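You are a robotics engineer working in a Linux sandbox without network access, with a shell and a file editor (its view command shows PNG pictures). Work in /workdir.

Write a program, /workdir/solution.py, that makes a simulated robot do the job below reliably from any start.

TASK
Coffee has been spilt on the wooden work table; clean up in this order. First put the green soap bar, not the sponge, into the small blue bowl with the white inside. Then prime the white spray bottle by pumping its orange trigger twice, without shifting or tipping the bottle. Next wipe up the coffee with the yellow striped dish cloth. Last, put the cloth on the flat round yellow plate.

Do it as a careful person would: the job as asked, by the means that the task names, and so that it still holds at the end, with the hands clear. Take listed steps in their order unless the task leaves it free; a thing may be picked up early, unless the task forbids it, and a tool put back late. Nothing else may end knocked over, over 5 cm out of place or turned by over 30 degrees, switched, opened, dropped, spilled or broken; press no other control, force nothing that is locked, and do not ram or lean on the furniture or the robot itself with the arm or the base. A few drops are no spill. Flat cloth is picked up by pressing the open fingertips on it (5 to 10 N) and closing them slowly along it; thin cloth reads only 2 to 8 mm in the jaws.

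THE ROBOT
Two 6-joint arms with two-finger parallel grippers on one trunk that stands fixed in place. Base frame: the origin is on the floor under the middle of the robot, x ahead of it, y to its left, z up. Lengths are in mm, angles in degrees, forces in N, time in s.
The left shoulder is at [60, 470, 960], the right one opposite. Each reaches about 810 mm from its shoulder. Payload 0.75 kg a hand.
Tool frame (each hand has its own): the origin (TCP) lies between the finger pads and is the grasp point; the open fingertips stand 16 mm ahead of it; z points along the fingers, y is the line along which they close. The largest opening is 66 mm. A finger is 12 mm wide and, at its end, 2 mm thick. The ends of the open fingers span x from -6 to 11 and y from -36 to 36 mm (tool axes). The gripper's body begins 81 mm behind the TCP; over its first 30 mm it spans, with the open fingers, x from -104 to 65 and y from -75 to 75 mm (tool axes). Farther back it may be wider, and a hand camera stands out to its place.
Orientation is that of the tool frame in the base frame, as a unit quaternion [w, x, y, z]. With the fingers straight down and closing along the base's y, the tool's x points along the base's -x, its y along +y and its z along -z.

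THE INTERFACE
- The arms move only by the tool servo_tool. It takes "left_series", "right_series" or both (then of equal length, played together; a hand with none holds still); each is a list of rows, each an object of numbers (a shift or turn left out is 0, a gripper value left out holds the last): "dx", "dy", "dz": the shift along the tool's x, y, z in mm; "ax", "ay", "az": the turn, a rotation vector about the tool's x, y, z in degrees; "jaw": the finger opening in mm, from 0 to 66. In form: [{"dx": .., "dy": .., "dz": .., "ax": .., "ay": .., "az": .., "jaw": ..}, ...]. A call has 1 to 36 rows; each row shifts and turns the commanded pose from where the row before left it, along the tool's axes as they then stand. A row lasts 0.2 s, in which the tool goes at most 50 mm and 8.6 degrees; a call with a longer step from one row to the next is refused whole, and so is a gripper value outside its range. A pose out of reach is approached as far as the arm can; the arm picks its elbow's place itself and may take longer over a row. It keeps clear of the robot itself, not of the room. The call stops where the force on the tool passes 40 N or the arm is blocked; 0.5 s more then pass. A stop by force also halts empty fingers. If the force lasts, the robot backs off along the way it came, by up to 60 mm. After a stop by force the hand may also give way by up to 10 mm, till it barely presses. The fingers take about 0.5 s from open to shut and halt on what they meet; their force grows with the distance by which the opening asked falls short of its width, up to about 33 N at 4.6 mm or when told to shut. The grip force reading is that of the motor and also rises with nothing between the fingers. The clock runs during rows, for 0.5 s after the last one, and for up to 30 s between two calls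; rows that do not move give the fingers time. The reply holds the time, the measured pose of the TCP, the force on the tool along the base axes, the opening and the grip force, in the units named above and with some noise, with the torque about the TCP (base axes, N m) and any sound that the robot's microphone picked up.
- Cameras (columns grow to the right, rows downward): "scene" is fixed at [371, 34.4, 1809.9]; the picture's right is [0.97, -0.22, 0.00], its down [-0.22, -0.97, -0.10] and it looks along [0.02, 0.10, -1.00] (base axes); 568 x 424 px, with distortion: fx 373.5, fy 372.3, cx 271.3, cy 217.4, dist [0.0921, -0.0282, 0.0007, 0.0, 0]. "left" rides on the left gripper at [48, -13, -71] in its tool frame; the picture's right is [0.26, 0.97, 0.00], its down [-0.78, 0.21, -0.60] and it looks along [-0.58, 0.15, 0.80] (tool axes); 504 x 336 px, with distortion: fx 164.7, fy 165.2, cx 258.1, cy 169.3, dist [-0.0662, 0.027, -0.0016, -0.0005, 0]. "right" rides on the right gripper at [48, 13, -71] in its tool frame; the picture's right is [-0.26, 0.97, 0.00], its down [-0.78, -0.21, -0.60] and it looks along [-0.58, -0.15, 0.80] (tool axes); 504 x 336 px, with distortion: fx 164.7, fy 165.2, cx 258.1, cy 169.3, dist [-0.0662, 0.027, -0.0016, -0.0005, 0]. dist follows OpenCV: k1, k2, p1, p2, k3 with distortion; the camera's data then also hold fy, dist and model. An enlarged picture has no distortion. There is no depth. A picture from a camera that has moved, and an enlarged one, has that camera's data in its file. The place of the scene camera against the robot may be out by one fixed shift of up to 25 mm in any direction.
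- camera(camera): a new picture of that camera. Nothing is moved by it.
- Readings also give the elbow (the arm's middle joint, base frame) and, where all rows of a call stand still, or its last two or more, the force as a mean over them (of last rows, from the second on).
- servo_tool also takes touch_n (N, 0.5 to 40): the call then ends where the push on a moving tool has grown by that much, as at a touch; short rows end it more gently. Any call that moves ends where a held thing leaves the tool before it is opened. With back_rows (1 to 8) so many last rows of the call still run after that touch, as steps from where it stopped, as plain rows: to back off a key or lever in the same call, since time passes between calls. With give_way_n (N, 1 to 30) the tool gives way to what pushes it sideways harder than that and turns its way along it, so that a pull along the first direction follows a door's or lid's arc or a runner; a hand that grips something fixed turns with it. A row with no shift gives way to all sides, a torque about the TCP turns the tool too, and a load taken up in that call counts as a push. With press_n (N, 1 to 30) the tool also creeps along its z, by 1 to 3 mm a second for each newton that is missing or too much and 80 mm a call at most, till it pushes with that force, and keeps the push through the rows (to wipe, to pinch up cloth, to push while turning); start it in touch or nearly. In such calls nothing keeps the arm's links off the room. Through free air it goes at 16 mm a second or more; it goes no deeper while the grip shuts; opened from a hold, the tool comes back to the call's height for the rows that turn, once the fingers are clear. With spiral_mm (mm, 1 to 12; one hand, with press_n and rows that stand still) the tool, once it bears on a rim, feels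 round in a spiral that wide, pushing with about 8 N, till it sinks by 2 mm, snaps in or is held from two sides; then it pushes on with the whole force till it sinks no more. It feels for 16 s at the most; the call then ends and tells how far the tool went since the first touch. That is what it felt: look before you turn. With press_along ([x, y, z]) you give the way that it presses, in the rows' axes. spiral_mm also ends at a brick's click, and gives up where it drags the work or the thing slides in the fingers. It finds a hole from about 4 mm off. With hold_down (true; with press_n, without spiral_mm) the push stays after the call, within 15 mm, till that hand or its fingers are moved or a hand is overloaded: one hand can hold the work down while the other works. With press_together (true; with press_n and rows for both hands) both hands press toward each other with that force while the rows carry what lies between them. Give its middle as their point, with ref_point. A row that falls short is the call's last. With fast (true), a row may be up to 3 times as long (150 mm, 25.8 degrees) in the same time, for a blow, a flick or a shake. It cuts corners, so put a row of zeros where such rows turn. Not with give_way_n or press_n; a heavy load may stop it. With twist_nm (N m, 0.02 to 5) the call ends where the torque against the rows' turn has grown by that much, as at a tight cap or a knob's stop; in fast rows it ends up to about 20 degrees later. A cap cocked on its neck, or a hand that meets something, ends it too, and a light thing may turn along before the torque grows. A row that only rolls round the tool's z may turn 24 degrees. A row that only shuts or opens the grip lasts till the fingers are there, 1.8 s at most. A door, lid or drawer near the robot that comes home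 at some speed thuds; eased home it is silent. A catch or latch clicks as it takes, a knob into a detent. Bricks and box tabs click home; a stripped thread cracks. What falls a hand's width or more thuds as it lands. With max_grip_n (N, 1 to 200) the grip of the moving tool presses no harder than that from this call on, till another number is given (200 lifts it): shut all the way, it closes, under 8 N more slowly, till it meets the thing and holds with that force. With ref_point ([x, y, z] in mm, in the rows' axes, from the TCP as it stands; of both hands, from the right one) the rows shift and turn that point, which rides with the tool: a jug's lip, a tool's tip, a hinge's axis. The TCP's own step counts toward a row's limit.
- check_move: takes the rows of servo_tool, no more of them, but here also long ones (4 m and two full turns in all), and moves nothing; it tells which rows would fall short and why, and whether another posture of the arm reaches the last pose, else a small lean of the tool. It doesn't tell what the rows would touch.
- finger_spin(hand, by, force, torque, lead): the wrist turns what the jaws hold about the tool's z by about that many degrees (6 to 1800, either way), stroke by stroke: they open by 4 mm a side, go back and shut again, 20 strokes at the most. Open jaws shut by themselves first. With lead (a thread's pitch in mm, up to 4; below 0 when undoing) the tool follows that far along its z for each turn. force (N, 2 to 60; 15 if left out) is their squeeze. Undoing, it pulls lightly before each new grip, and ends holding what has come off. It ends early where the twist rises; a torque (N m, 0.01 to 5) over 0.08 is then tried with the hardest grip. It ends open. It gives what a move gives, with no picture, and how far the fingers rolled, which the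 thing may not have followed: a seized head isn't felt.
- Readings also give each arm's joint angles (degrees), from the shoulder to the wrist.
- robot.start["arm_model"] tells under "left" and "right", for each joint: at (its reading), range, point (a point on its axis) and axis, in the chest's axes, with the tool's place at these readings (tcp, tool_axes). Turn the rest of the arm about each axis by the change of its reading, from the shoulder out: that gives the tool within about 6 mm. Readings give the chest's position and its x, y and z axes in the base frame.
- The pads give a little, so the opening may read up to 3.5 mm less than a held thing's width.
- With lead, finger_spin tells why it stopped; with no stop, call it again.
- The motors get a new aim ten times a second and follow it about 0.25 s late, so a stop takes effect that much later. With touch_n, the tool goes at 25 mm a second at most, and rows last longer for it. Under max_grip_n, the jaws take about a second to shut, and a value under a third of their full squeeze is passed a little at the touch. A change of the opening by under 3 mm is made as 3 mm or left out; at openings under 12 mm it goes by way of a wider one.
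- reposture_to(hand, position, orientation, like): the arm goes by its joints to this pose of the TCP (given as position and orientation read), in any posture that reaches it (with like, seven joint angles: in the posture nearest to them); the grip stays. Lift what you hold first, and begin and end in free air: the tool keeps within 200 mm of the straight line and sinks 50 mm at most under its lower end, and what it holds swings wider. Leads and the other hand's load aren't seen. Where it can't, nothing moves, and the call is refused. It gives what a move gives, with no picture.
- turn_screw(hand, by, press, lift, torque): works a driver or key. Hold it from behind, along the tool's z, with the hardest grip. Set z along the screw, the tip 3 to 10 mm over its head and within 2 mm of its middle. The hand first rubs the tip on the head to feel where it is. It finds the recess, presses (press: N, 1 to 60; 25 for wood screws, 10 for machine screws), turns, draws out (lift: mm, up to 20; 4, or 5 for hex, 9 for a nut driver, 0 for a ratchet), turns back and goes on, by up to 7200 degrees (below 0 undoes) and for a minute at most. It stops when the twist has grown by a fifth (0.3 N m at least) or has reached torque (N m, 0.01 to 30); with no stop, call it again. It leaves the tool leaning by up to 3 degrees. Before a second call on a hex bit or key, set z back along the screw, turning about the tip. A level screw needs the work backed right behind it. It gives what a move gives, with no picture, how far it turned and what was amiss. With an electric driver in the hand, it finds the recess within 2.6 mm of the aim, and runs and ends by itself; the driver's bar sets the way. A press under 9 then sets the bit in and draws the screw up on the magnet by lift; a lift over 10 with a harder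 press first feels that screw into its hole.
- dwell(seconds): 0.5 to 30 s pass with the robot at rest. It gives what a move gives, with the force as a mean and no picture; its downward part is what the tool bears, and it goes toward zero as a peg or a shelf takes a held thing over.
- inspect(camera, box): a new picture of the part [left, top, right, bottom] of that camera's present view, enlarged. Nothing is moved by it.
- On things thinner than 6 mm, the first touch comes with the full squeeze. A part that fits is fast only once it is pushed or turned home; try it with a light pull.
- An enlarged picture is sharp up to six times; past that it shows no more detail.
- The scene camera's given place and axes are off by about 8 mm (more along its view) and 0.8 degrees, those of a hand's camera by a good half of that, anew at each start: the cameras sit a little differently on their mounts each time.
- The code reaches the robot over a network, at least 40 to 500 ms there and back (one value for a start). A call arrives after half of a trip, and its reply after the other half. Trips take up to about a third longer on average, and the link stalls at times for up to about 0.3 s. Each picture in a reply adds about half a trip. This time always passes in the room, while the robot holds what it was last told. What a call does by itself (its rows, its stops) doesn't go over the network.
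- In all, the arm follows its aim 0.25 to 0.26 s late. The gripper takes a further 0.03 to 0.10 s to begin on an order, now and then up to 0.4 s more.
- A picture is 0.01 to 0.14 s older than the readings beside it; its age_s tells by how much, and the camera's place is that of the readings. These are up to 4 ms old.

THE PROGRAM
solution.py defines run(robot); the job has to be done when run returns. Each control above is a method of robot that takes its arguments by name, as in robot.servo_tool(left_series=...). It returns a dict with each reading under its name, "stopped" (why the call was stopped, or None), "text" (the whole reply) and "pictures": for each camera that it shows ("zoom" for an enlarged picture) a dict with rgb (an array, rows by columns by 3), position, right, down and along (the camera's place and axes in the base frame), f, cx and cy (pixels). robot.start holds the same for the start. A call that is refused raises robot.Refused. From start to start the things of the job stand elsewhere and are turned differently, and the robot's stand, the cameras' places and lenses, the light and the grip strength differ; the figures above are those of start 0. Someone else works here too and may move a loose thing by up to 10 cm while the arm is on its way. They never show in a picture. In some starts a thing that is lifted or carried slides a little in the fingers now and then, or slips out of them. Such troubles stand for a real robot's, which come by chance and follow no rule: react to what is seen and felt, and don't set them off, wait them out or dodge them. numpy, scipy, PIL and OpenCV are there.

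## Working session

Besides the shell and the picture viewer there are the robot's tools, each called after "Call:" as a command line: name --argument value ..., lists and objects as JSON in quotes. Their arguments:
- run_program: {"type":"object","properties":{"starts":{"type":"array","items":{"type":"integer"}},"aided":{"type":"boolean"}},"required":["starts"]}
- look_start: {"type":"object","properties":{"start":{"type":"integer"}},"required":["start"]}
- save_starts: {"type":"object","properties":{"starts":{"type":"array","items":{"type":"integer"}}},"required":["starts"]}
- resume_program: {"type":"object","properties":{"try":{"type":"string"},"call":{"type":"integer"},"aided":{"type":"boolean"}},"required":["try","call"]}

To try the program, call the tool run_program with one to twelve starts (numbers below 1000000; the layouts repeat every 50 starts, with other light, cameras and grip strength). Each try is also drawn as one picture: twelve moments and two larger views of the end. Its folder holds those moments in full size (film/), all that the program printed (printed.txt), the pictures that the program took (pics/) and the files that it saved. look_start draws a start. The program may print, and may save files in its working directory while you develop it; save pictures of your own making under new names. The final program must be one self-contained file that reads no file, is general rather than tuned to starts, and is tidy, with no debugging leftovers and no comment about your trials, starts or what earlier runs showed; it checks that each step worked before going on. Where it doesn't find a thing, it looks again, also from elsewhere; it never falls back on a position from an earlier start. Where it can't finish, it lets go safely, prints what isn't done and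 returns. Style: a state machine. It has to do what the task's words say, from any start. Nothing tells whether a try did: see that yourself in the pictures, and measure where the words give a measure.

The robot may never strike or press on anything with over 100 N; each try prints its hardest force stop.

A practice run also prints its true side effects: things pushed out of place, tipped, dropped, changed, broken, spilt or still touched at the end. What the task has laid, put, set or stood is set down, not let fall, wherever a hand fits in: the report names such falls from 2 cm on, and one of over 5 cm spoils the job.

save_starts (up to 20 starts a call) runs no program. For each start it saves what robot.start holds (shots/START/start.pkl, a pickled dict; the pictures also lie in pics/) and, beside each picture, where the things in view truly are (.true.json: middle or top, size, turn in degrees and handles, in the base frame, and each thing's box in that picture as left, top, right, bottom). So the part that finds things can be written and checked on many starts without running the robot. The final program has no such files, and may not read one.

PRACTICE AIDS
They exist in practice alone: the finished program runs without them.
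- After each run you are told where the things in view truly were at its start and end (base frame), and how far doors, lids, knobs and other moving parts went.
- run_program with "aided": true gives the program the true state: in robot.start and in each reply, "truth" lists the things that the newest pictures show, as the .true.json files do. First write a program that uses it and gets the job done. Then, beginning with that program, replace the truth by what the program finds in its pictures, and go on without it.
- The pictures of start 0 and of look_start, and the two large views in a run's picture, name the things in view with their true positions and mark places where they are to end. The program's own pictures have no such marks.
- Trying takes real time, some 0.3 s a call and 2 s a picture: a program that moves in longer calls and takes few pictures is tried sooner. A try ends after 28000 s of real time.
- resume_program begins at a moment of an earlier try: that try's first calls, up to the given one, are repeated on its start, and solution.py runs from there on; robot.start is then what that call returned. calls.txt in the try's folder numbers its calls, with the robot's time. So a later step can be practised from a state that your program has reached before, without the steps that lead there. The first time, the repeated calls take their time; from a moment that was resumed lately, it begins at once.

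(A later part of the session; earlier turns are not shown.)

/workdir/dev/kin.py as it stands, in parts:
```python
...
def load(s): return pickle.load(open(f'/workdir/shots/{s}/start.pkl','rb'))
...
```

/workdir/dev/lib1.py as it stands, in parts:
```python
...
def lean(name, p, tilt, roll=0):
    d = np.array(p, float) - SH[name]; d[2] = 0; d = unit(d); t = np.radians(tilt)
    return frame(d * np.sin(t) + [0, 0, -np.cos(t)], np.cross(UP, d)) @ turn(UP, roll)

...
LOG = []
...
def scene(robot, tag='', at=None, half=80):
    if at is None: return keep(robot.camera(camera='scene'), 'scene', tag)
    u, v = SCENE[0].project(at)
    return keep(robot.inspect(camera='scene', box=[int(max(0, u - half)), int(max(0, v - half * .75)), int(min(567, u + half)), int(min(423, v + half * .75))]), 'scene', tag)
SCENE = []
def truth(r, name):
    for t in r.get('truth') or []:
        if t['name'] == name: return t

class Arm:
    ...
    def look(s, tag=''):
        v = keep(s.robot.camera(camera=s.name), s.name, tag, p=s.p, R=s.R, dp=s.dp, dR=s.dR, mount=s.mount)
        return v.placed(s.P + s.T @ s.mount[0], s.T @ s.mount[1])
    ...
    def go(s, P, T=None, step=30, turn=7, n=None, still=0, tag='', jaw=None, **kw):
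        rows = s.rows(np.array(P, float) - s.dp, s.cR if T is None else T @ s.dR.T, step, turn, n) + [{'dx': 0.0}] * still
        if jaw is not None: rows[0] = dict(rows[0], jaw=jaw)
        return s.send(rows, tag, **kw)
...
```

View /workdir/dev/v.png

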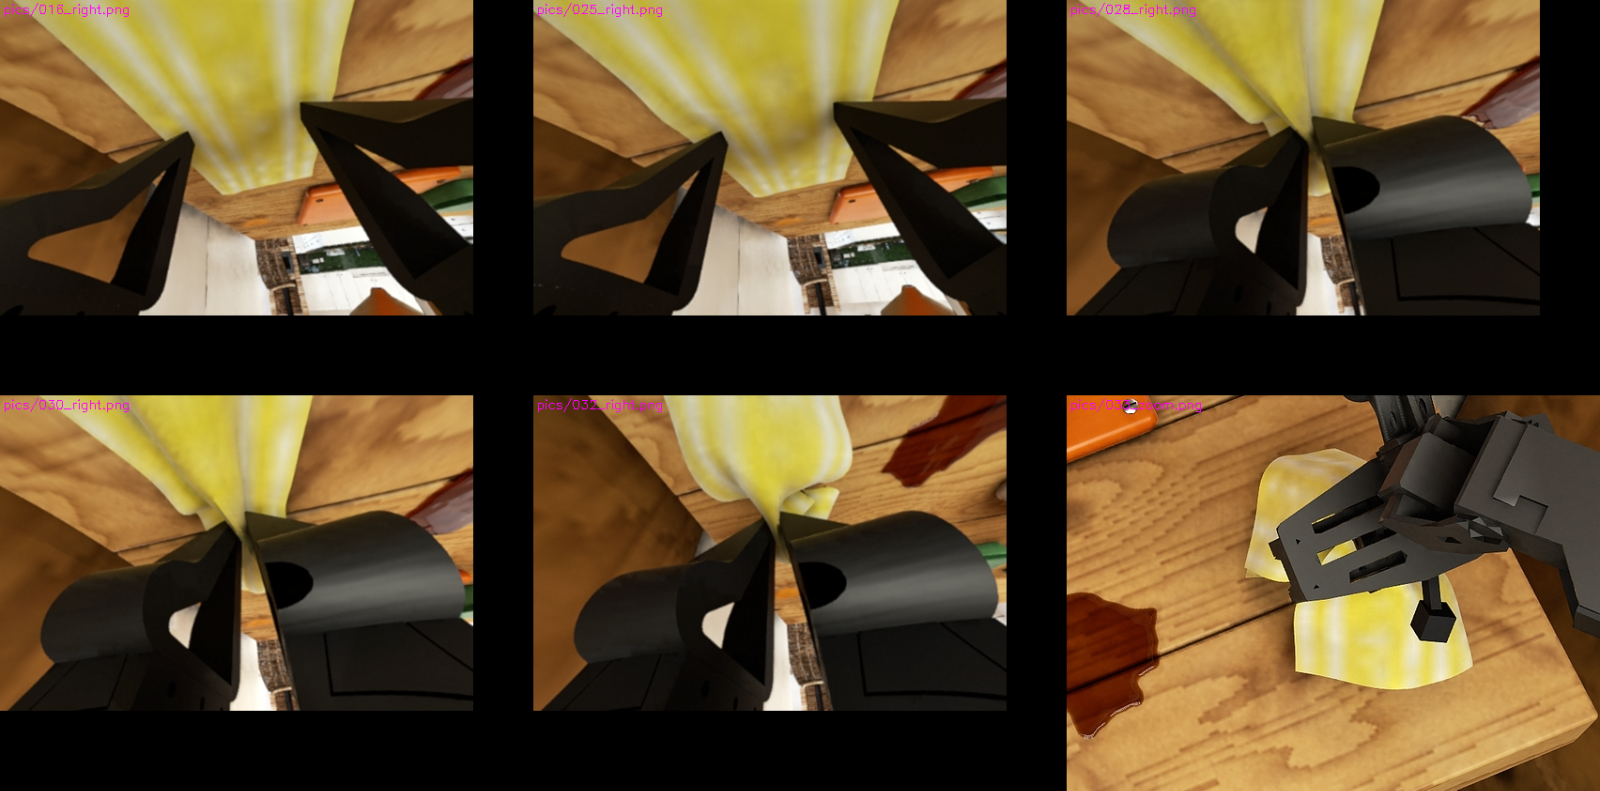

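```bash
cd /workdir && cat dev/lib1.py && cat dev/e3.py && ls runs dev
```

```text
import copy, pickle
import cv2
import numpy as np
from scipy.ndimage import map_coordinates
from scipy.optimize import least_squares
from scipy.spatial.transform import Rotation
np.set_printoptions(precision=1, suppress=True, linewidth=170)

TABLE = 860.0
UP = np.array([0.0, 0.0, 1.0])
SH = {'left': np.array([60., 470, 960]), 'right': np.array([60., -470, 960])}

def unit(v):
    v = np.asarray(v, float)
    return v / np.linalg.norm(v)
def turn(axis, degrees):
    return Rotation.from_rotvec(unit(axis) * np.radians(degrees)).as_matrix()
def rotvec(R):
    return np.degrees(Rotation.from_matrix(R).as_rotvec())
def frame(z, y):
    z = unit(z); y = unit(np.asarray(y, float) - z * np.dot(y, z))
    return np.column_stack([np.cross(y, z), y, z])
DOWN = frame([0, 0, -1], [0, 1, 0])
def lean(name, p, tilt, roll=0):
    d = np.array(p, float) - SH[name]; d[2] = 0; d = unit(d); t = np.radians(tilt)
    return frame(d * np.sin(t) + [0, 0, -np.cos(t)], np.cross(UP, d)) @ turn(UP, roll)

class View:
    def __init__(self, picture):
        self.rgb = picture['rgb']
        self.origin = np.array(picture['position'], float)
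        self.axes = np.column_stack([picture['right'], picture['down'], picture['along']]).astype(float)
        self.K = np.array([[picture['f'], 0, picture['cx']], [0, picture.get('fy', picture['f']), picture['cy']], [0, 0, 1.0]])
        self.dist = np.array(picture.get('dist', np.zeros(5)), float)
    def placed(self, origin, axes):
        other = copy.copy(self); other.origin, other.axes = origin, axes
        return other
    def nudged(self, x):
        return self.placed(self.origin + x[:3], Rotation.from_rotvec(np.radians(x[3:])).as_matrix() @ self.axes)
    def project(self, points):
        c = (np.asarray(points, float) - self.origin) @ self.axes
        depth = np.maximum(c[..., 2], 1e-3)
        x, y = np.clip(c[..., 0] / depth, -9, 9), np.clip(c[..., 1] / depth, -9, 9)
        k1, k2, p1, p2, k3 = self.dist
        r2 = np.minimum(x * x + y * y, 4.0)
        gain = 1 + r2 * (k1 + r2 * (k2 + r2 * k3))
        u = x * gain + 2 * p1 * x * y + p2 * (r2 + 2 * x * x)
        v = y * gain + 2 * p2 * x * y + p1 * (r2 + 2 * y * y)
        return np.stack([self.K[0, 0] * u + self.K[0, 2], self.K[1, 1] * v + self.K[1, 2]], -1)
    def on_level(self, pixels, z):
        flat = cv2.undistortPoints(np.asarray(pixels, float).reshape(-1, 1, 2), self.K, self.dist)[:, 0]
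        rays = np.c_[flat, np.ones(len(flat))] @ self.axes.T
        return self.origin + rays * ((z - self.origin[2]) / rays[:, 2])[:, None]
    def top(self, z, centre, half, res=1.0):
        return Patch(self, z, centre, half, res)

class Patch:
    def __init__(self, view, z, centre, half, res):
        half = np.broadcast_to(half, 2)
        self.corner, self.z, self.res = np.asarray(centre[:2], float) + half, z, res
        rows, cols = (2 * half / res).astype(int)
        self.points = self.place(np.stack(np.meshgrid(np.arange(cols), np.arange(rows)), -1))
        pixels = view.project(self.points).astype(np.float32)
        self.rgb = cv2.remap(view.rgb, pixels[..., 0], pixels[..., 1], cv2.INTER_LINEAR)
    def place(self, pixels):
        pixels = np.asarray(pixels, float)
        xy = self.corner - pixels[..., ::-1] * self.res
        return np.concatenate([xy, np.full(xy.shape[:-1] + (1,), self.z)], -1)

def sample(field, pixels):
    return map_coordinates(field, [pixels[..., 1], pixels[..., 0]], order=1, mode='nearest')

def finger_outline():
    corners = np.array([[14.8, 44.8, -10], [9.6, 33, 16.4], [-0.75, 33, 16.4], [-21.5, 38.3, -45]])
    points, ahead, sides = [], [], []
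    for side in (1, -1):
        c = corners * [1, side, 1]
        for a, b, n in zip(c, c[1:], (10, 8, 16)):
            p = a + (b - a) * np.linspace(0.12, 0.88, n)[:, None]
            points.append(p); ahead.append(p + 0.01 * (b - a)); sides.append(np.full(n, side))
    return np.concatenate(points), np.concatenate(ahead), np.concatenate(sides)

def fit_mount(view):
    points, ahead, sides = finger_outline()
    light = view.rgb.max(2).astype(np.float32)
    def normals(v):
        t = v.project(ahead) - v.project(points)
        return np.c_[-t[:, 1], t[:, 0]] * (sides / np.linalg.norm(t, axis=1))[:, None]
    steps = np.arange(-15, 15.1, 1.5)
    grid = np.stack(np.meshgrid(steps, steps, steps), -1).reshape(-1, 3)
    field = cv2.GaussianBlur(np.clip(light, 40, 110), (0, 0), 1.5)
    uv, n = view.project(points - grid[:, None]), normals(view)
    x = np.r_[grid[(sample(field, uv + 3 * n) - sample(field, uv - 3 * n)).mean(1).argmax()], 0, 0, 0]
    field = cv2.GaussianBlur(light, (0, 0), 0.7)
    for reach in (5, 3, 2.5):
        uv, n = view.nudged(x).project(points), normals(view.nudged(x))
        t = np.arange(-reach, reach + 0.01, 0.25)
        profile = sample(field, uv[:, None] + n[:, None] * t[:, None])
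        slope = np.gradient(cv2.GaussianBlur(profile, (7, 1), 1.5), axis=1)
        edge = uv + n * t[slope.argmax(1)][:, None]
        weight = np.clip(slope.max(1) / 5, 0, 1) * (profile[:, 0] < 90)
        miss = lambda x: ((view.nudged(x).project(points) - edge) * n).sum(1)
        x = least_squares(lambda x: np.r_[miss(x) * weight / 0.4, x[:3] / 5, x[3:] / 0.3], x, loss='soft_l1').x
    return x, np.mean((np.abs(miss(x)) < 1) & (weight > 0.3))

class TableMap:
    def __init__(self, view):
        self.sift = cv2.SIFT_create(contrastThreshold=0.02)
        self.points, self.marks = self.features(view, [600, 100], [300, 500])
    def features(self, view, centre, half):
        patch = view.top(TABLE, centre, half)
        grey = cv2.cvtColor(patch.rgb, cv2.COLOR_RGB2GRAY).astype(np.float32)
        lit = cv2.erode((grey > 35).astype(np.uint8), np.ones((5, 5), np.uint8))
        level = np.log(grey + 10)
        mean = cv2.GaussianBlur(level * lit, (0, 0), 10) / (cv2.GaussianBlur(lit.astype(np.float32), (0, 0), 10) + 1e-3)
        keys, marks = self.sift.detectAndCompute(np.clip(128 + (level - mean) * lit * 500, 0, 255).astype(np.uint8), lit)
        return patch.place(np.reshape([k.pt for k in keys], (-1, 2))), marks
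    def locate(self, view):
        x = np.zeros(6)
        for gate in (80, 12):
            guess = view.nudged(x)
            points, marks = self.features(guess, view.origin[:2] + view.axes[:2, 2] * 150, 300)
            if len(points) < 30: return None
            near = (np.linalg.norm(points[:, None, :2] - self.points[None, :, :2], axis=2) < gate).astype(np.uint8)
            pairs = [(m[0].queryIdx, m[0].trainIdx) for m in cv2.BFMatcher().knnMatch(marks, self.marks, 2, near)
                     if len(m) == 1 or (len(m) == 2 and m[0].distance < 0.85 * m[1].distance)]
            if len(pairs) < 30: return None
            seen, known = points[[a for a, _ in pairs]], self.points[[b for _, b in pairs]]
            _, good = cv2.findHomography(seen[:, :2], known[:, :2], cv2.RANSAC, 2.0, maxIters=5000)
            good = good.ravel() > 0
            if good.sum() < 25: return None
            pixels = guess.project(seen[good])
            x = least_squares(lambda x: (view.nudged(x).on_level(pixels, TABLE) - known[good])[:, :2].ravel(), x, loss='cauchy', f_scale=0.7).x
        self.count = good.sum()
        return view.nudged(x)

LOG = []
def keep(r, cam, tag, **kw):
    LOG.append(dict(tag=tag, cam=cam, pic=r['pictures'].get('zoom') or r['pictures'][cam], truth=r.get('truth'), **kw))
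    pickle.dump(LOG, open('log.pkl', 'wb'))
    return View(LOG[-1]['pic'])
def scene(robot, tag='', at=None, half=80):
    if at is None: return keep(robot.camera(camera='scene'), 'scene', tag)
    u, v = SCENE[0].project(at)
    return keep(robot.inspect(camera='scene', box=[int(max(0, u - half)), int(max(0, v - half * .75)), int(min(567, u + half)), int(min(423, v + half * .75))]), 'scene', tag)
SCENE = []
def truth(r, name):
    for t in r.get('truth') or []:
        if t['name'] == name: return t

class Arm:
    def __init__(s, robot, name, r=None):
        s.robot, s.name = robot, name
        s.take(r or robot.start); s.cp, s.cR = s.p.copy(), s.R.copy()
        g = 1 if name == 'left' else -1
        s.mount = (np.array([48.1, -12.8 * g, -70.6]), np.array([[.2562 * g, .9666, 0], [-.7758, .2056 * g, -.5965], [-.5766, .1528 * g, .8026]]).T)
        s.dp, s.dR = np.zeros(3), np.eye(3)
    def take(s, r):
        s.r = r; q = r[s.name + '_orientation']
        s.p = np.array(r[s.name + '_position']); s.R = Rotation.from_quat(list(q[1:]) + [q[0]]).as_matrix()
        s.F = np.array(r.get(s.name + '_mean force', r[s.name + '_wrist_force'])); s.q = np.array(r[s.name + '_joint angles'])
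        s.jaw = r[s.name + '_opening']; s.grip = r[s.name + '_finger_force']
    @property
    def P(s): return s.p + s.dp
    @property
    def T(s): return s.R @ s.dR
    def look(s, tag=''):
        v = keep(s.robot.camera(camera=s.name), s.name, tag, p=s.p, R=s.R, dp=s.dp, dR=s.dR, mount=s.mount)
        return v.placed(s.P + s.T @ s.mount[0], s.T @ s.mount[1])
    def calibrate(s):
        v = s.look('cal').placed(*s.mount); x, q = fit_mount(v); v = v.nudged(x); s.mount = (v.origin, v.axes)
        print('mount', s.name, x, q)
    def fix(s, table, tag=''):
        v = table.locate(s.look(tag))
        if v is None: print('no fix', tag); return None
        T = v.axes @ s.mount[1].T
        s.dp, s.dR = v.origin - T @ s.mount[0] - s.p, s.R.T @ T
        print('   fix', tag, table.count, 'dp', s.dp, 'dR', rotvec(s.dR), 'P', s.P, 'tips dz %.1f' % (s.T[2, 1] * 66))
        LOG[-1].update(origin=v.origin, axes=v.axes)
        return v
    def rows(s, p, R, step=30, turn=7, n=None):
        rv = rotvec(s.cR.T @ R)
        n = n or max(1, int(np.ceil(max(np.linalg.norm(p - s.cp) / step, np.linalg.norm(rv) / turn))))
        out = []; Rc = s.cR
        for i in range(n):
            out.append(dict(zip(('dx', 'dy', 'dz', 'ax', 'ay', 'az'), map(float, np.r_[Rc.T @ (p - s.cp), rv] / n))))
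            Rc = Rc @ Rotation.from_rotvec(np.radians(rv) / n).as_matrix()
        s.cp, s.cR = np.array(p, float), R
        return out
    def send(s, rows, tag='', **kw):
        for i in range(0, len(rows), 36):
            r = s.robot.servo_tool(**{s.name + '_series': rows[i:i + 36]}, **kw); s.take(r)
            if r['stopped']:
                s.cp, s.cR = s.p.copy(), s.R.copy(); break
        s.log(tag)
        return r
    def log(s, tag=''):
        r = s.r
        extra = [k + '=' + str(r[k]) for k in r if k not in ('text', 'truth', 'pictures', 'stopped', 't', 'arm_model') and not k.startswith(('left_', 'right_', 'chest')) and 'joints allow' not in k and 'stops so far' not in k and 'stopped in' not in k]
        print(f"{r['t']:6.1f} {s.name[0]} {tag} P={s.P} e={s.p - s.cp} rot={rotvec(s.R @ s.cR.T)} F={s.F} q={s.q.round(0)[[0,1,3,4,5,6]]} jaw={s.jaw} g={s.grip}", r['stopped'] or '', *extra)
    def go(s, P, T=None, step=30, turn=7, n=None, still=0, tag='', jaw=None, **kw):
        rows = s.rows(np.array(P, float) - s.dp, s.cR if T is None else T @ s.dR.T, step, turn, n) + [{'dx': 0.0}] * still
        if jaw is not None: rows[0] = dict(rows[0], jaw=jaw)
        return s.send(rows, tag, **kw)
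    def by(s, d, **kw):
        return s.go(s.cp + s.dp + d, **kw)
    def trim(s, P, T, tag='trim', **kw):
        return s.send(s.rows(s.cp + P - s.P, T @ s.T.T @ s.cR, **kw) + [{'dx': 0.0}], tag)
def park(robot):
    L, A = Arm(robot, 'left'), Arm(robot, 'right')
    L.go([260, 420, 1100], DOWN); A.go([170, -234, 1020], lean('right', [170, -234, 1000], 0))
    v = scene(robot, 'map'); SCENE[:] = [v]
    return L, A, TableMap(v)
def run(robot):
    L, A, M = park(robot)
    c = np.array(truth(robot.start, 'dish cloth')['centre'])
    R = turn([0, 1, 0], -20) @ DOWN
    A.go([330, -140, 1020], R)
    A.go(c + [0, 0, 120], R, tag='above', still=1)
    A.calibrate(); A.fix(M, 'above')
    c = c + A.dp * [1, 1, 0]
    A.go(c + [0, 0, 50], R, tag='above', still=1); A.fix(M)
    A.trim(c + [0, 0, 30], R); A.fix(M)
    A.trim(c + [0, 0, 25], R); A.fix(M)
    for i in range(7):
        A.by([0, 0, -3], still=2, tag='down')
    A.fix(M, 'pressed')
    r = A.send([{'jaw': float(j)} for j in np.linspace(62, 0, 16)] + [{'dx': 0.}] * 3, 'close')
    A.look('closed')
    A.by([0, 0, 40], step=10, still=2); A.look('lift')
    A.by([0, 0, 80], step=20, still=2); A.look('lift')
    scene(robot, 'lifted', c); print(truth(LOG[-1], 'dish cloth'))
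dev:
a1.py
a2.py
a3.py
a4.py
a5.py
a6.py
a7.py
e1.py
e2.py
e3.py
e4.py
kin.py
lib0.py
lib1.py
mont.py
mont0.png
mont12.png
mont24.png
mont36.png
mountfit.pkl
mounts.pkl
reg.py
tab.py
v.png
vis0.py

runs:
002_start1
004_start1
005_start0
006_start2
007_start2
008_start0
009_start2
```

```bash
cd /workdir && cat runs/009_start2/calls.txt | cut -c1-200; cat runs/009_start2/printed.txt | tail -40
```

```text
1 2.9 s servo_tool
2 5.5 s servo_tool
3 5.5 s camera
4 8.5 s servo_tool
5 10.6 s servo_tool
6 10.7 s camera
7 10.9 s camera
8 13.2 s servo_tool
9 13.3 s camera
10 14.9 s servo_tool
11 15.0 s camera
12 16.5 s servo_tool
13 16.6 s camera
14 18.3 s servo_tool
15 19.5 s servo_tool
16 20.6 s servo_tool
17 21.8 s servo_tool
18 22.9 s servo_tool
19 24.1 s servo_tool
20 25.2 s servo_tool
21 25.3 s camera
22 31.9 s servo_tool
23 31.9 s camera
24 33.7 s servo_tool
25 33.8 s camera
26 35.6 s servo_tool
27 35.6 s camera
28 35.7 s inspect
   2.9 l  P=[ 259.5  421.1 1094.2] e=[-0.5  1.1 -5.8] rot=[1.  0.7 0.2] F=[  0.1   0.4 -10. ] q=[ 15. -28. 110.  -1.  99.  15.] jaw=66.0 g=0.0 
   5.5 r  P=[ 171.6 -234.3 1020.9] e=[ 1.6 -0.3  0.9] rot=[-0.2  0.  -0.7] F=[ 6.1 10.   4.4] q=[ 65. -18. 116.  -0.  82.   0.] jaw=66.0 g=0.1 
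   8.5 r  P=[ 325.3 -140.9 1023.5] e=[-4.7 -0.9  3.5] rot=[ 0.5 -0.   0.4] F=[ -6.5 -12.   -5.4] q=[ 59.   5.  93. -18.  71.  63.] jaw=66.0 g=0.0 
  10.6 r above P=[ 507.  -169.2  982.5] e=[-3.  -2.2  0.5] rot=[ 0.7 -0.   0. ] F=[-15.5 -12.1  -5.6] q=[ 38.  26.  71. -13.  68.  42.] jaw=66.0 g=0.1 
mount right [-7.7 -3.1  2.8  0.1  0.2 -0. ] 0.9558823529411765
   fix above 264 dp [8.  4.7 4. ] dR [-1.4  0.9  6.2] P [ 515.  -164.5  986.5] tips dz 4.7
  13.2 r above P=[ 517.4 -162.   918.2] e=[-0.6  0.3  6.2] rot=[ 0.9  0.1 -0.5] F=[2.5 0.8 5.2] q=[ 39.  30.  78. -16.  58.  40.] jaw=66.0 g=0.1 
   fix  113 dp [8.  3.9 2.6] dR [-1.4  0.8  6.6] P [ 517.4 -162.8  916.8] tips dz 1.2
  14.9 r trim P=[ 519.1 -160.7  892. ] e=[0.5 2.  6.2] rot=[ 0.9 -0.2 -0.3] F=[2.4 0.7 6.2] q=[ 39.  32.  79. -18.  55.  41.] jaw=66.0 g=0.0 
   fix  79 dp [8.1 3.1 2.1] dR [-1.8  0.7  6.7] P [ 519.2 -161.5  891.5] tips dz 0.4
  16.5 r trim P=[ 518.6 -162.   888.1] e=[1.1 2.3 7.3] rot=[ 1.  -0.4 -0.2] F=[1.9 1.6 6.4] q=[ 39.  32.  79. -18.  54.  41.] jaw=66.0 g=0.0 
   fix  64 dp [8.2 4.3 1.7] dR [-1.2  1.   6.6] P [ 518.7 -160.8  887.7] tips dz -0.6
  18.3 r down P=[ 517.1 -161.8  884.3] e=[-0.5  1.3  6.9] rot=[ 0.9 -0.  -0.2] F=[2.2 1.8 5.9] q=[ 39.  32.  80. -18.  54.  41.] jaw=66.0 g=0.1 
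  19.5 r down P=[ 517.5 -161.2  882.8] e=[-0.1  1.9  8.4] rot=[ 1.  -0.1 -0.2] F=[1.3 1.5 7. ] q=[ 39.  33.  80. -18.  54.  41.] jaw=65.9 g=0.1 
  20.6 r down P=[ 518.2 -160.7  882.3] e=[ 0.6  2.4 10.9] rot=[ 1.1 -0.4 -0.2] F=[1.7 1.9 9.1] q=[ 39.  33.  80. -18.  54.  42.] jaw=65.9 g=0.0 
  21.8 r down P=[ 519.1 -160.1  882.1] e=[ 1.5  3.  13.7] rot=[ 1.3 -0.7 -0.2] F=[ 2.2  2.  11.6] q=[ 39.  33.  80. -18.  53.  42.] jaw=66.0 g=0.0 
  22.9 r down P=[ 519.6 -159.8  882.1] e=[ 2.   3.3 16.7] rot=[ 1.4 -0.9 -0.1] F=[ 1.6  1.2 12.9] q=[ 39.  33.  80. -18.  53.  42.] jaw=66.0 g=0.1 
  24.1 r down P=[ 520.7 -159.2  882.1] e=[ 3.1  3.9 19.7] rot=[ 1.6 -1.3  0.2] F=[ 3.2  3.2 15.8] q=[ 39.  33.  80. -18.  52.  42.] jaw=66.0 g=0.1 
  25.2 r down P=[ 521.4 -159.1  882.1] e=[ 3.8  4.  22.7] rot=[ 1.6 -1.5  0.2] F=[ 4.5  4.3 18.5] q=[ 39.  33.  80. -19.  52.  42.] jaw=66.0 g=0.1 
no fix pressed
  31.9 r close P=[ 522.1 -157.6  881.8] e=[ 4.5  5.5 22.4] rot=[ 2.1 -1.8  0.1] F=[ 0.9  0.7 15.4] q=[ 39.  33.  80. -18.  52.  42.] jaw=3.5 g=32.5 
  33.7 r  P=[ 513.8 -163.7  885.7] e=[ -3.8  -0.6 -13.7] rot=[-0.2  1.3 -0.4] F=[-3.5 -3.3 -6.6] q=[ 39.  33.  79. -17.  57.  41.] jaw=3.4 g=32.9 
  35.6 r  P=[ 514.6 -162.5  961.3] e=[ -3.    0.6 -18.1] rot=[-0.7  1.9 -0.3] F=[ 1.   0.5 -8. ] q=[ 39.  29.  69. -15.  70.  36.] jaw=3.4 g=32.6 
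{'name': 'dish cloth', 'centre': [508.0, -163.0, 920.0], 'corners': [[587.0, -201.0, 885.0], [585.0, -149.0, 896.0], [445.0, -149.0, 891.0], [431.0, -212.0, 892.0]], 'top_z': 966.0, 'own_corners': [[485.0, -133.0, 867.0], [472.0, -121.0, 878.0], [544.0, -122.0, 872.0], [540.0, -122.0, 866.0]], 'lies_open': 0.25}
```

View /workdir/start0/pics/000_scene.png

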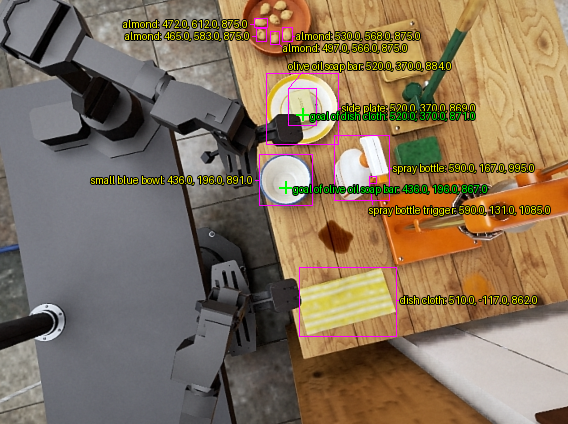

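```bash
cd /workdir && python3 - <<'E'
import json,glob
for s in range(40):
    t=json.load(open(glob.glob(f'shots/{s}/pics/*scene.true.json')[0]))
    if s==0: print(json.dumps(t)[:6000])
E
cat dev/kin.py dev/mont.py
```

```text
{"time_s": 0.0, "things": [{"name": "olive oil soap bar", "centre": [520.0, 370.0, 884.0], "size": [80.0, 55.0, 32.0], "yaw": -90.0, "tilt": 0, "foot_top_z": [868.0, 900.0], "box": [288, 88, 316, 125]}, {"name": "grater bowl", "top": [436.0, 196.0, 867.0], "size": [50.0, 50.0], "yaw": 9.0}, {"name": "spray bottle trigger", "centre": [590.0, 131.0, 1085.0], "handles": [[590.0, 124.0, 1080.0]], "moves": "turns", "axis": [1.0, 0.0, 0.0], "pivot": [590.0, 135.0, 1108.0], "now": -0.0, "shut_open": [0.0, 20.0], "box": [369, 176, 376, 183]}, {"name": "dish cloth", "centre": [510.0, -117.0, 862.0], "corners": [[622.0, -171.0, 861.0], [616.0, -61.0, 861.0], [398.0, -67.0, 861.0], [402.0, -177.0, 861.0]], "top_z": 872.0, "own_corners": [[398.0, -67.0, 861.0], [399.0, -68.0, 863.0], [614.0, -63.0, 863.0], [616.0, -61.0, 861.0]], "lies_open": 0.54, "box": [299, 267, 396, 336]}, {"name": "side plate", "centre": [520.0, 370.0, 869.0], "size": [180.0, 180.0, 19.0], "yaw": -90.0, "tilt": 0, "foot_top_z": [860.0, 879.0], "box": [266, 73, 338, 144]}, {"name": "small blue bowl", "centre": [436.0, 196.0, 891.0], "size": [124.0, 118.0, 61.0], "yaw": 9.0, "tilt": 0, "foot_top_z": [860.0, 921.0], "box": [259, 154, 312, 205]}, {"name": "spray bottle", "centre": [590.0, 167.0, 995.0], "size": [111.0, 58.0, 270.0], "yaw": 90.0, "tilt": 0, "foot_top_z": [860.0, 1130.0], "box": [334, 135, 389, 200]}, {"name": "almond", "centre": [497.0, 566.0, 875.0], "size": [35.0, 23.0, 16.0], "yaw": 64.0, "tilt": 6, "foot_top_z": [866.0, 884.0], "box": [270, 31, 279, 44]}, {"name": "almond",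 "centre": [465.0, 583.0, 875.0], "size": [34.0, 22.0, 16.0], "yaw": 95.0, "tilt": 6, "foot_top_z": [866.0, 884.0], "box": [256, 28, 266, 41]}, {"name": "work table right drawer", "centre": [590.0, 145.0, 731.0], "handles": [[396.0, 145.0, 746.0]], "moves": "slides", "axis": [-1.0, 0.0, 0.0], "now": 0.0, "shut_open": [0.0, 340.0]}, {"name": "almond", "centre": [530.0, 568.0, 875.0], "size": [36.0, 23.0, 16.0], "yaw": 74.0, "tilt": 6, "foot_top_z": [866.0, 884.0], "box": [282, 27, 292, 41]}, {"name": "almond", "centre": [472.0, 612.0, 875.0], "size": [34.0, 22.0, 16.0], "yaw": -21.0, "tilt": 6, "foot_top_z": [866.0, 884.0], "box": [254, 18, 267, 27]}]}
import numpy as np, pickle
from scipy.spatial.transform import Rotation as Rot
def load(s): return pickle.load(open(f'/workdir/shots/{s}/start.pkl','rb'))
class Kin:
    def __init__(s,m,chest):
        s.at=np.array(m['at']); s.rng=np.array(m['range']); s.pt=np.array(m['point'])+chest; s.ax=np.array(m['axis'])
        s.tcp=np.array(m['tcp'])+chest; s.R=np.array(m['tool_axes']).T
    def fk(s,q):
        R=np.eye(3); t=np.zeros(3); pts=[];axs=[]
        for i in range(7):
            pts.append(R@s.pt[i]+t); axs.append(R@s.ax[i])
            n=np.linalg.norm(s.ax[i])
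            if n<.5: continue
            Ri=Rot.from_rotvec(s.ax[i]/n*np.radians(q[i]-s.at[i])).as_matrix()
            t=t+R@(s.pt[i]-Ri@s.pt[i]); R=R@Ri
        return R@s.tcp+t,R@s.R,np.array(pts),np.array(axs)
if __name__=='__main__':
    np.set_printoptions(precision=1,suppress=True)
    for st in (0,9):
        d=load(st)
        for h in ('left','right'):
            k=Kin(d['arm_model'][h],np.array(d['chest position']))
            print(st,h,d[h+'_position'],d[h+'_orientation'],d[h+'_joint angles'])
            p,R,pts,axs=k.fk(np.zeros(7)); print(p,'\n',R.round(2).tolist(),'\n',pts,'\n',axs.round(2).tolist())
    for st in range(40):
        d=load(st)
        print(st,d['left_orientation'],d['right_orientation'],d['left_joint angles'],d['right_joint angles'],d['left_opening'])
import sys,cv2,numpy as np
def mont(ims,cols=3,out='/workdir/dev/v.png',w=None):
    h=max(i.shape[0] for i in ims); W=max(i.shape[1] for i in ims)
    ims=[cv2.copyMakeBorder(i,0,h-i.shape[0],0,W-i.shape[1],0) for i in ims]
    while len(ims)%cols: ims.append(np.zeros_like(ims[0]))
    m=np.vstack([np.hstack(ims[i:i+cols]) for i in range(0,len(ims),cols)])
    if w and m.shape[1]>w: m=cv2.resize(m,None,fx=w/m.shape[1],fy=w/m.shape[1],interpolation=cv2.INTER_AREA)
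    cv2.imwrite(out,m)
if __name__=='__main__':
    ims=[]
    for f in sys.argv[2:]:
        im=cv2.imread(f); cv2.putText(im,'/'.join(f.split('/')[-3:])[-34:],(3,14),0,.45,(255,0,255),1); ims.append(im)
    mont(ims,int(sys.argv[1]),w=1600)
```

```bash
cd /workdir && python3 - <<'E'
import json,glob,pickle
import numpy as np
for s in range(40):
    T={}
    for f in glob.glob(f'shots/{s}/pics/*.true.json'):
        for t in json.load(open(f))['things']: T.setdefault(t['name'],t)
    d=pickle.load(open(f'shots/{s}/start.pkl','rb'))
    def g(n):
        t=T.get(n)
        return f"{t['centre'][0]:.0f},{t['centre'][1]:.0f},y{t.get('yaw','')}" if t else '-'
    c=T.get('dish cloth')
    print(s,'plate',g('side plate'),'soap',g('olive oil soap bar'),'bowl',g('small blue bowl'),'bot',g('spray bottle'),'cloth',g('dish cloth'), (np.round(np.degrees(np.arctan2(*(np.array(c['corners'][0])-c['corners'][3])[1::-1]))) if c else ''),'L',np.round(d['left_position']),'R',np.round(d['right_position']))
E
```

```text
0 plate 520,370,y-90.0 soap 520,370,y-90.0 bowl 436,196,y9.0 bot 590,167,y90.0 cloth 510,-117,y 2.0 L [ 348.  233. 1073.] R [ 286.  -47. 1072.]
1 plate 570,370,y-90.0 soap 570,370,y-90.0 bowl 484,167,y94.0 bot - cloth 560,-117,y 2.0 L [ 267.  768. 1091.] R [ 283.  -60. 1072.]
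2 plate 520,320,y-90.0 soap 520,320,y-90.0 bowl 429,152,y0.0 bot - cloth 510,-167,y 2.0 L [ 286.  756. 1059.] R [ 286.  -48. 1072.]
3 plate 470,320,y-90.0 soap 470,320,y-90.0 bowl 410,131,y172.0 bot 540,117,y90.0 cloth 460,-167,y 2.0 L [ 291.  203. 1125.] R [ 284.  -58. 1072.]
4 plate 570,320,y-90.0 soap 570,320,y-90.0 bowl 478,98,y179.0 bot - cloth 560,-167,y 2.0 L [ 294.  748. 1062.] R [ 283.  -64. 1071.]
5 plate 470,270,y-90.0 soap 470,270,y-90.0 bowl 422,89,y-9.0 bot - cloth 460,-217,y 2.0 L [ 312.  734. 1060.] R [ 279.  -77. 1072.]
6 plate 520,320,y-90.0 soap 520,320,y-90.0 bowl 440,121,y103.0 bot - cloth 510,-167,y 2.0 L [ 289.  754. 1061.] R [ 279.  -78. 1072.]
7 plate 520,320,y-90.0 soap 520,320,y-90.0 bowl 433,139,y-75.0 bot 590,117,y90.0 cloth 510,-167,y 2.0 L [ 313.  166. 1114.] R [ 279.  -78. 1110.]
8 plate 470,270,y-90.0 soap 470,270,y-90.0 bowl 409,58,y-173.0 bot 540,67,y90.0 cloth 460,-217,y 2.0 L [ 308.  176. 1104.] R [ 280.  -75. 1072.]
9 plate 520,270,y-90.0 soap 520,270,y-90.0 bowl 441,77,y-104.0 bot 590,67,y90.0 cloth 510,-217,y 2.0 L [ 310.  171. 1073.] R [ 119. -363.  893.]
10 plate 520,370,y-90.0 soap 520,370,y-90.0 bowl 474,161,y-11.0 bot 590,167,y90.0 cloth 510,-117,y 2.0 L [ 334.  252. 1104.] R [ 285.  -54. 1071.]
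11 plate 470,370,y-90.0 soap 470,370,y-90.0 bowl 416,172,y-116.0 bot 540,167,y90.0 cloth 460,-117,y 2.0 L [ 396.  374. 1073.] R [ 288.  -31. 1072.]
12 plate 470,270,y-90.0 soap 470,270,y-90.0 bowl 397,47,y-180.0 bot 540,67,y90.0 cloth 460,-217,y 2.0 L [ 269.  108. 1093.] R [ 263. -122. 1107.]
13 plate 470,320,y-90.0 soap 470,320,y-90.0 bowl 416,121,y94.0 bot 540,117,y90.0 cloth 460,-167,y 2.0 L [ 335.  251. 1074.] R [ 281.  -71. 1071.]
14 plate 470,320,y-90.0 soap 470,320,y-90.0 bowl 379,121,y178.0 bot 540,117,y90.0 cloth 460,-167,y 2.0 L [ 314.  163. 1073.] R [ 274.  -92. 1072.]
15 plate 470,370,y-90.0 soap 470,370,y-90.0 bowl 413,183,y-152.0 bot 540,167,y90.0 cloth 460,-117,y 2.0 L [ 280.  217. 1125.] R [ 290.  -14. 1070.]
16 plate 470,320,y-90.0 soap 470,320,y-90.0 bowl 397,114,y-76.0 bot 540,117,y90.0 cloth 460,-167,y 2.0 L [ 378.  274. 1073.] R [ 274.  -95. 1072.]
17 plate 520,320,y-90.0 soap 520,320,y-90.0 bowl 431,127,y-169.0 bot - cloth 510,-167,y 2.0 L [ 288.  755. 1062.] R [ 281.  -72. 1072.]
18 plate 470,370,y-90.0 soap 470,370,y-90.0 bowl 423,189,y6.0 bot 540,167,y90.0 cloth 460,-117,y 2.0 L [ 357.  336. 1073.] R [ 284.  -58. 1072.]
19 plate 520,370,y-90.0 soap 520,370,y-90.0 bowl 437,176,y-95.0 bot 590,167,y90.0 cloth 510,-117,y 2.0 L [ 286.  209. 1128.] R [ 283.  -62. 1071.]
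20 plate 520,320,y-90.0 soap 520,320,y-90.0 bowl 428,145,y85.0 bot 590,117,y90.0 cloth 510,-167,y 2.0 L [ 352.  226. 1072.] R [ 280.  -73. 1071.]
21 plate 470,370,y-90.0 soap 470,370,y-90.0 bowl 406,169,y20.0 bot 540,167,y90.0 cloth 460,-117,y 2.0 L [ 271.  228. 1164.] R [ 289.  -25. 1071.]
22 plate 470,370,y-90.0 soap 470,370,y-90.0 bowl 408,204,y89.0 bot 540,167,y90.0 cloth 460,-117,y 2.0 L [ 433.  397. 1073.] R [ 284.  -58. 1071.]
23 plate 470,320,y-90.0 soap 470,320,y-90.0 bowl 383,116,y75.0 bot 540,117,y90.0 cloth 460,-167,y 2.0 L [ 307.  178. 1073.] R [ 281.  -71. 1072.]
24 plate 520,320,y-90.0 soap 520,320,y-90.0 bowl 462,145,y95.0 bot - cloth 510,-167,y 2.0 L [ 287.  755. 1061.] R [ 284.  -57. 1072.]
25 plate 520,320,y-90.0 soap 520,320,y-90.0 bowl 426,91,y-179.0 bot - cloth 510,-167,y 2.0 L [ 292.  751. 1062.] R [ 278.  -84. 1104.]
26 plate 470,320,y-90.0 soap 470,320,y-90.0 bowl - bot - cloth 460,-167,y 2.0 L [ 282.  759. 1065.] R [ 277.  -87. 1097.]
27 plate 520,320,y-90.0 soap 520,320,y-90.0 bowl - bot - cloth 510,-167,y 2.0 L [ 288.  755. 1059.] R [ 276.  -92. 1110.]
28 plate 470,270,y-90.0 soap 470,270,y-90.0 bowl 387,56,y172.0 bot 540,67,y90.0 cloth 460,-217,y 2.0 L [ 317.  158. 1073.] R [ 276.  -89. 1115.]
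29 plate 470,320,y-90.0 soap 470,320,y-90.0 bowl 377,119,y95.0 bot - cloth 460,-167,y 2.0 L [ 285.  757. 1061.] R [ 273.  -97. 1072.]
30 plate 520,320,y-90.0 soap 520,320,y-90.0 bowl 460,127,y122.0 bot 590,117,y90.0 cloth 510,-167,y 2.0 L [ 291.  202. 1109.] R [ 286.  -51. 1071.]
31 plate 520,320,y-90.0 soap 520,320,y-90.0 bowl 469,142,y-7.0 bot - cloth 510,-167,y 2.0 L [ 287.  755. 1061.] R [ 285.  -54. 1072.]
32 plate 570,270,y-90.0 soap 570,270,y-90.0 bowl 479,58,y-7.0 bot - cloth 560,-217,y 2.0 L [ 317.  728. 1062.] R [ 263. -121. 1073.]
33 plate 570,370,y-90.0 soap 570,370,y-90.0 bowl 487,193,y-5.0 bot 640,167,y90.0 cloth 560,-117,y 2.0 L [ 212.  692. 1126.] R [ 288.  -32. 1071.]
34 plate 520,370,y-90.0 soap 520,370,y-90.0 bowl 438,169,y-73.0 bot 590,167,y90.0 cloth 510,-117,y 2.0 L [ 274.  225. 1154.] R [ 283.  -61. 1072.]
35 plate 520,370,y-90.0 soap 520,370,y-90.0 bowl 464,174,y173.0 bot 590,167,y90.0 cloth 510,-117,y 2.0 L [ 310.  281. 1124.] R [ 284.  -58. 1071.]
36 plate 520,370,y-90.0 soap 520,370,y-90.0 bowl 440,176,y52.0 bot 590,167,y90.0 cloth 510,-117,y 2.0 L [ 384.  344. 1105.] R [ 284.  -57. 1071.]
37 plate 570,370,y-90.0 soap 570,370,y-90.0 bowl 490,162,y3.0 bot - cloth 560,-117,y 2.0 L [ 269.  769. 1061.] R [ 288.  -32. 1071.]
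38 plate 520,320,y-90.0 soap 520,320,y-90.0 bowl 468,126,y162.0 bot 590,117,y90.0 cloth 510,-167,y 2.0 L [ 351.  228. 1073.] R [ 280.  -73. 1071.]
39 plate 520,320,y-90.0 soap 520,320,y-90.0 bowl - bot - cloth 510,-167,y 2.0 L [ 287.  755. 1063.] R [ 282.  -66. 1071.]
```

```bash
cd /workdir && cat > dev/e5.py <<'E'
def run(robot):
    A = Arm(robot, 'right')
    A.dp = np.array([8.2,4.3,1.7]); A.dR = Rotation.from_rotvec(np.radians([-1.2,1,6.6])).as_matrix()
    A.cp = A.p - [4.5,5.5,22.4]; A.cR = Rotation.from_rotvec(np.radians([2.1,-1.8,0.1])).as_matrix().T @ A.R
    SCENE[:] = [scene(robot)]
    sp = np.array([530., -10, 860])
    scene(robot, '', sp)
    def tip(P, T, **kw):
        return A.go(np.array(P) - 16 * T[:, 2], T, **kw)
    T = lean('right', sp, 38)
    tip([525, -130, 862], lean('right', sp, 30), step=10, turn=4, tag='slide')
    scene(robot, '', sp)
    tip([530, -70, 860], T, step=10, turn=4, tag='slide')
    scene(robot, '', sp)
    tip([530, 30, 858], T, step=10, turn=4, tag='slide')
    scene(robot, '', sp)
    tip([530, -130, 858], T, step=10, turn=4, tag='slide')
    scene(robot, '', sp)
    A.look()
    print(truth(LOG[-2], 'dish cloth'))
E
cat dev/lib1.py dev/e5.py > solution.py
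```

```text
(no output)
```

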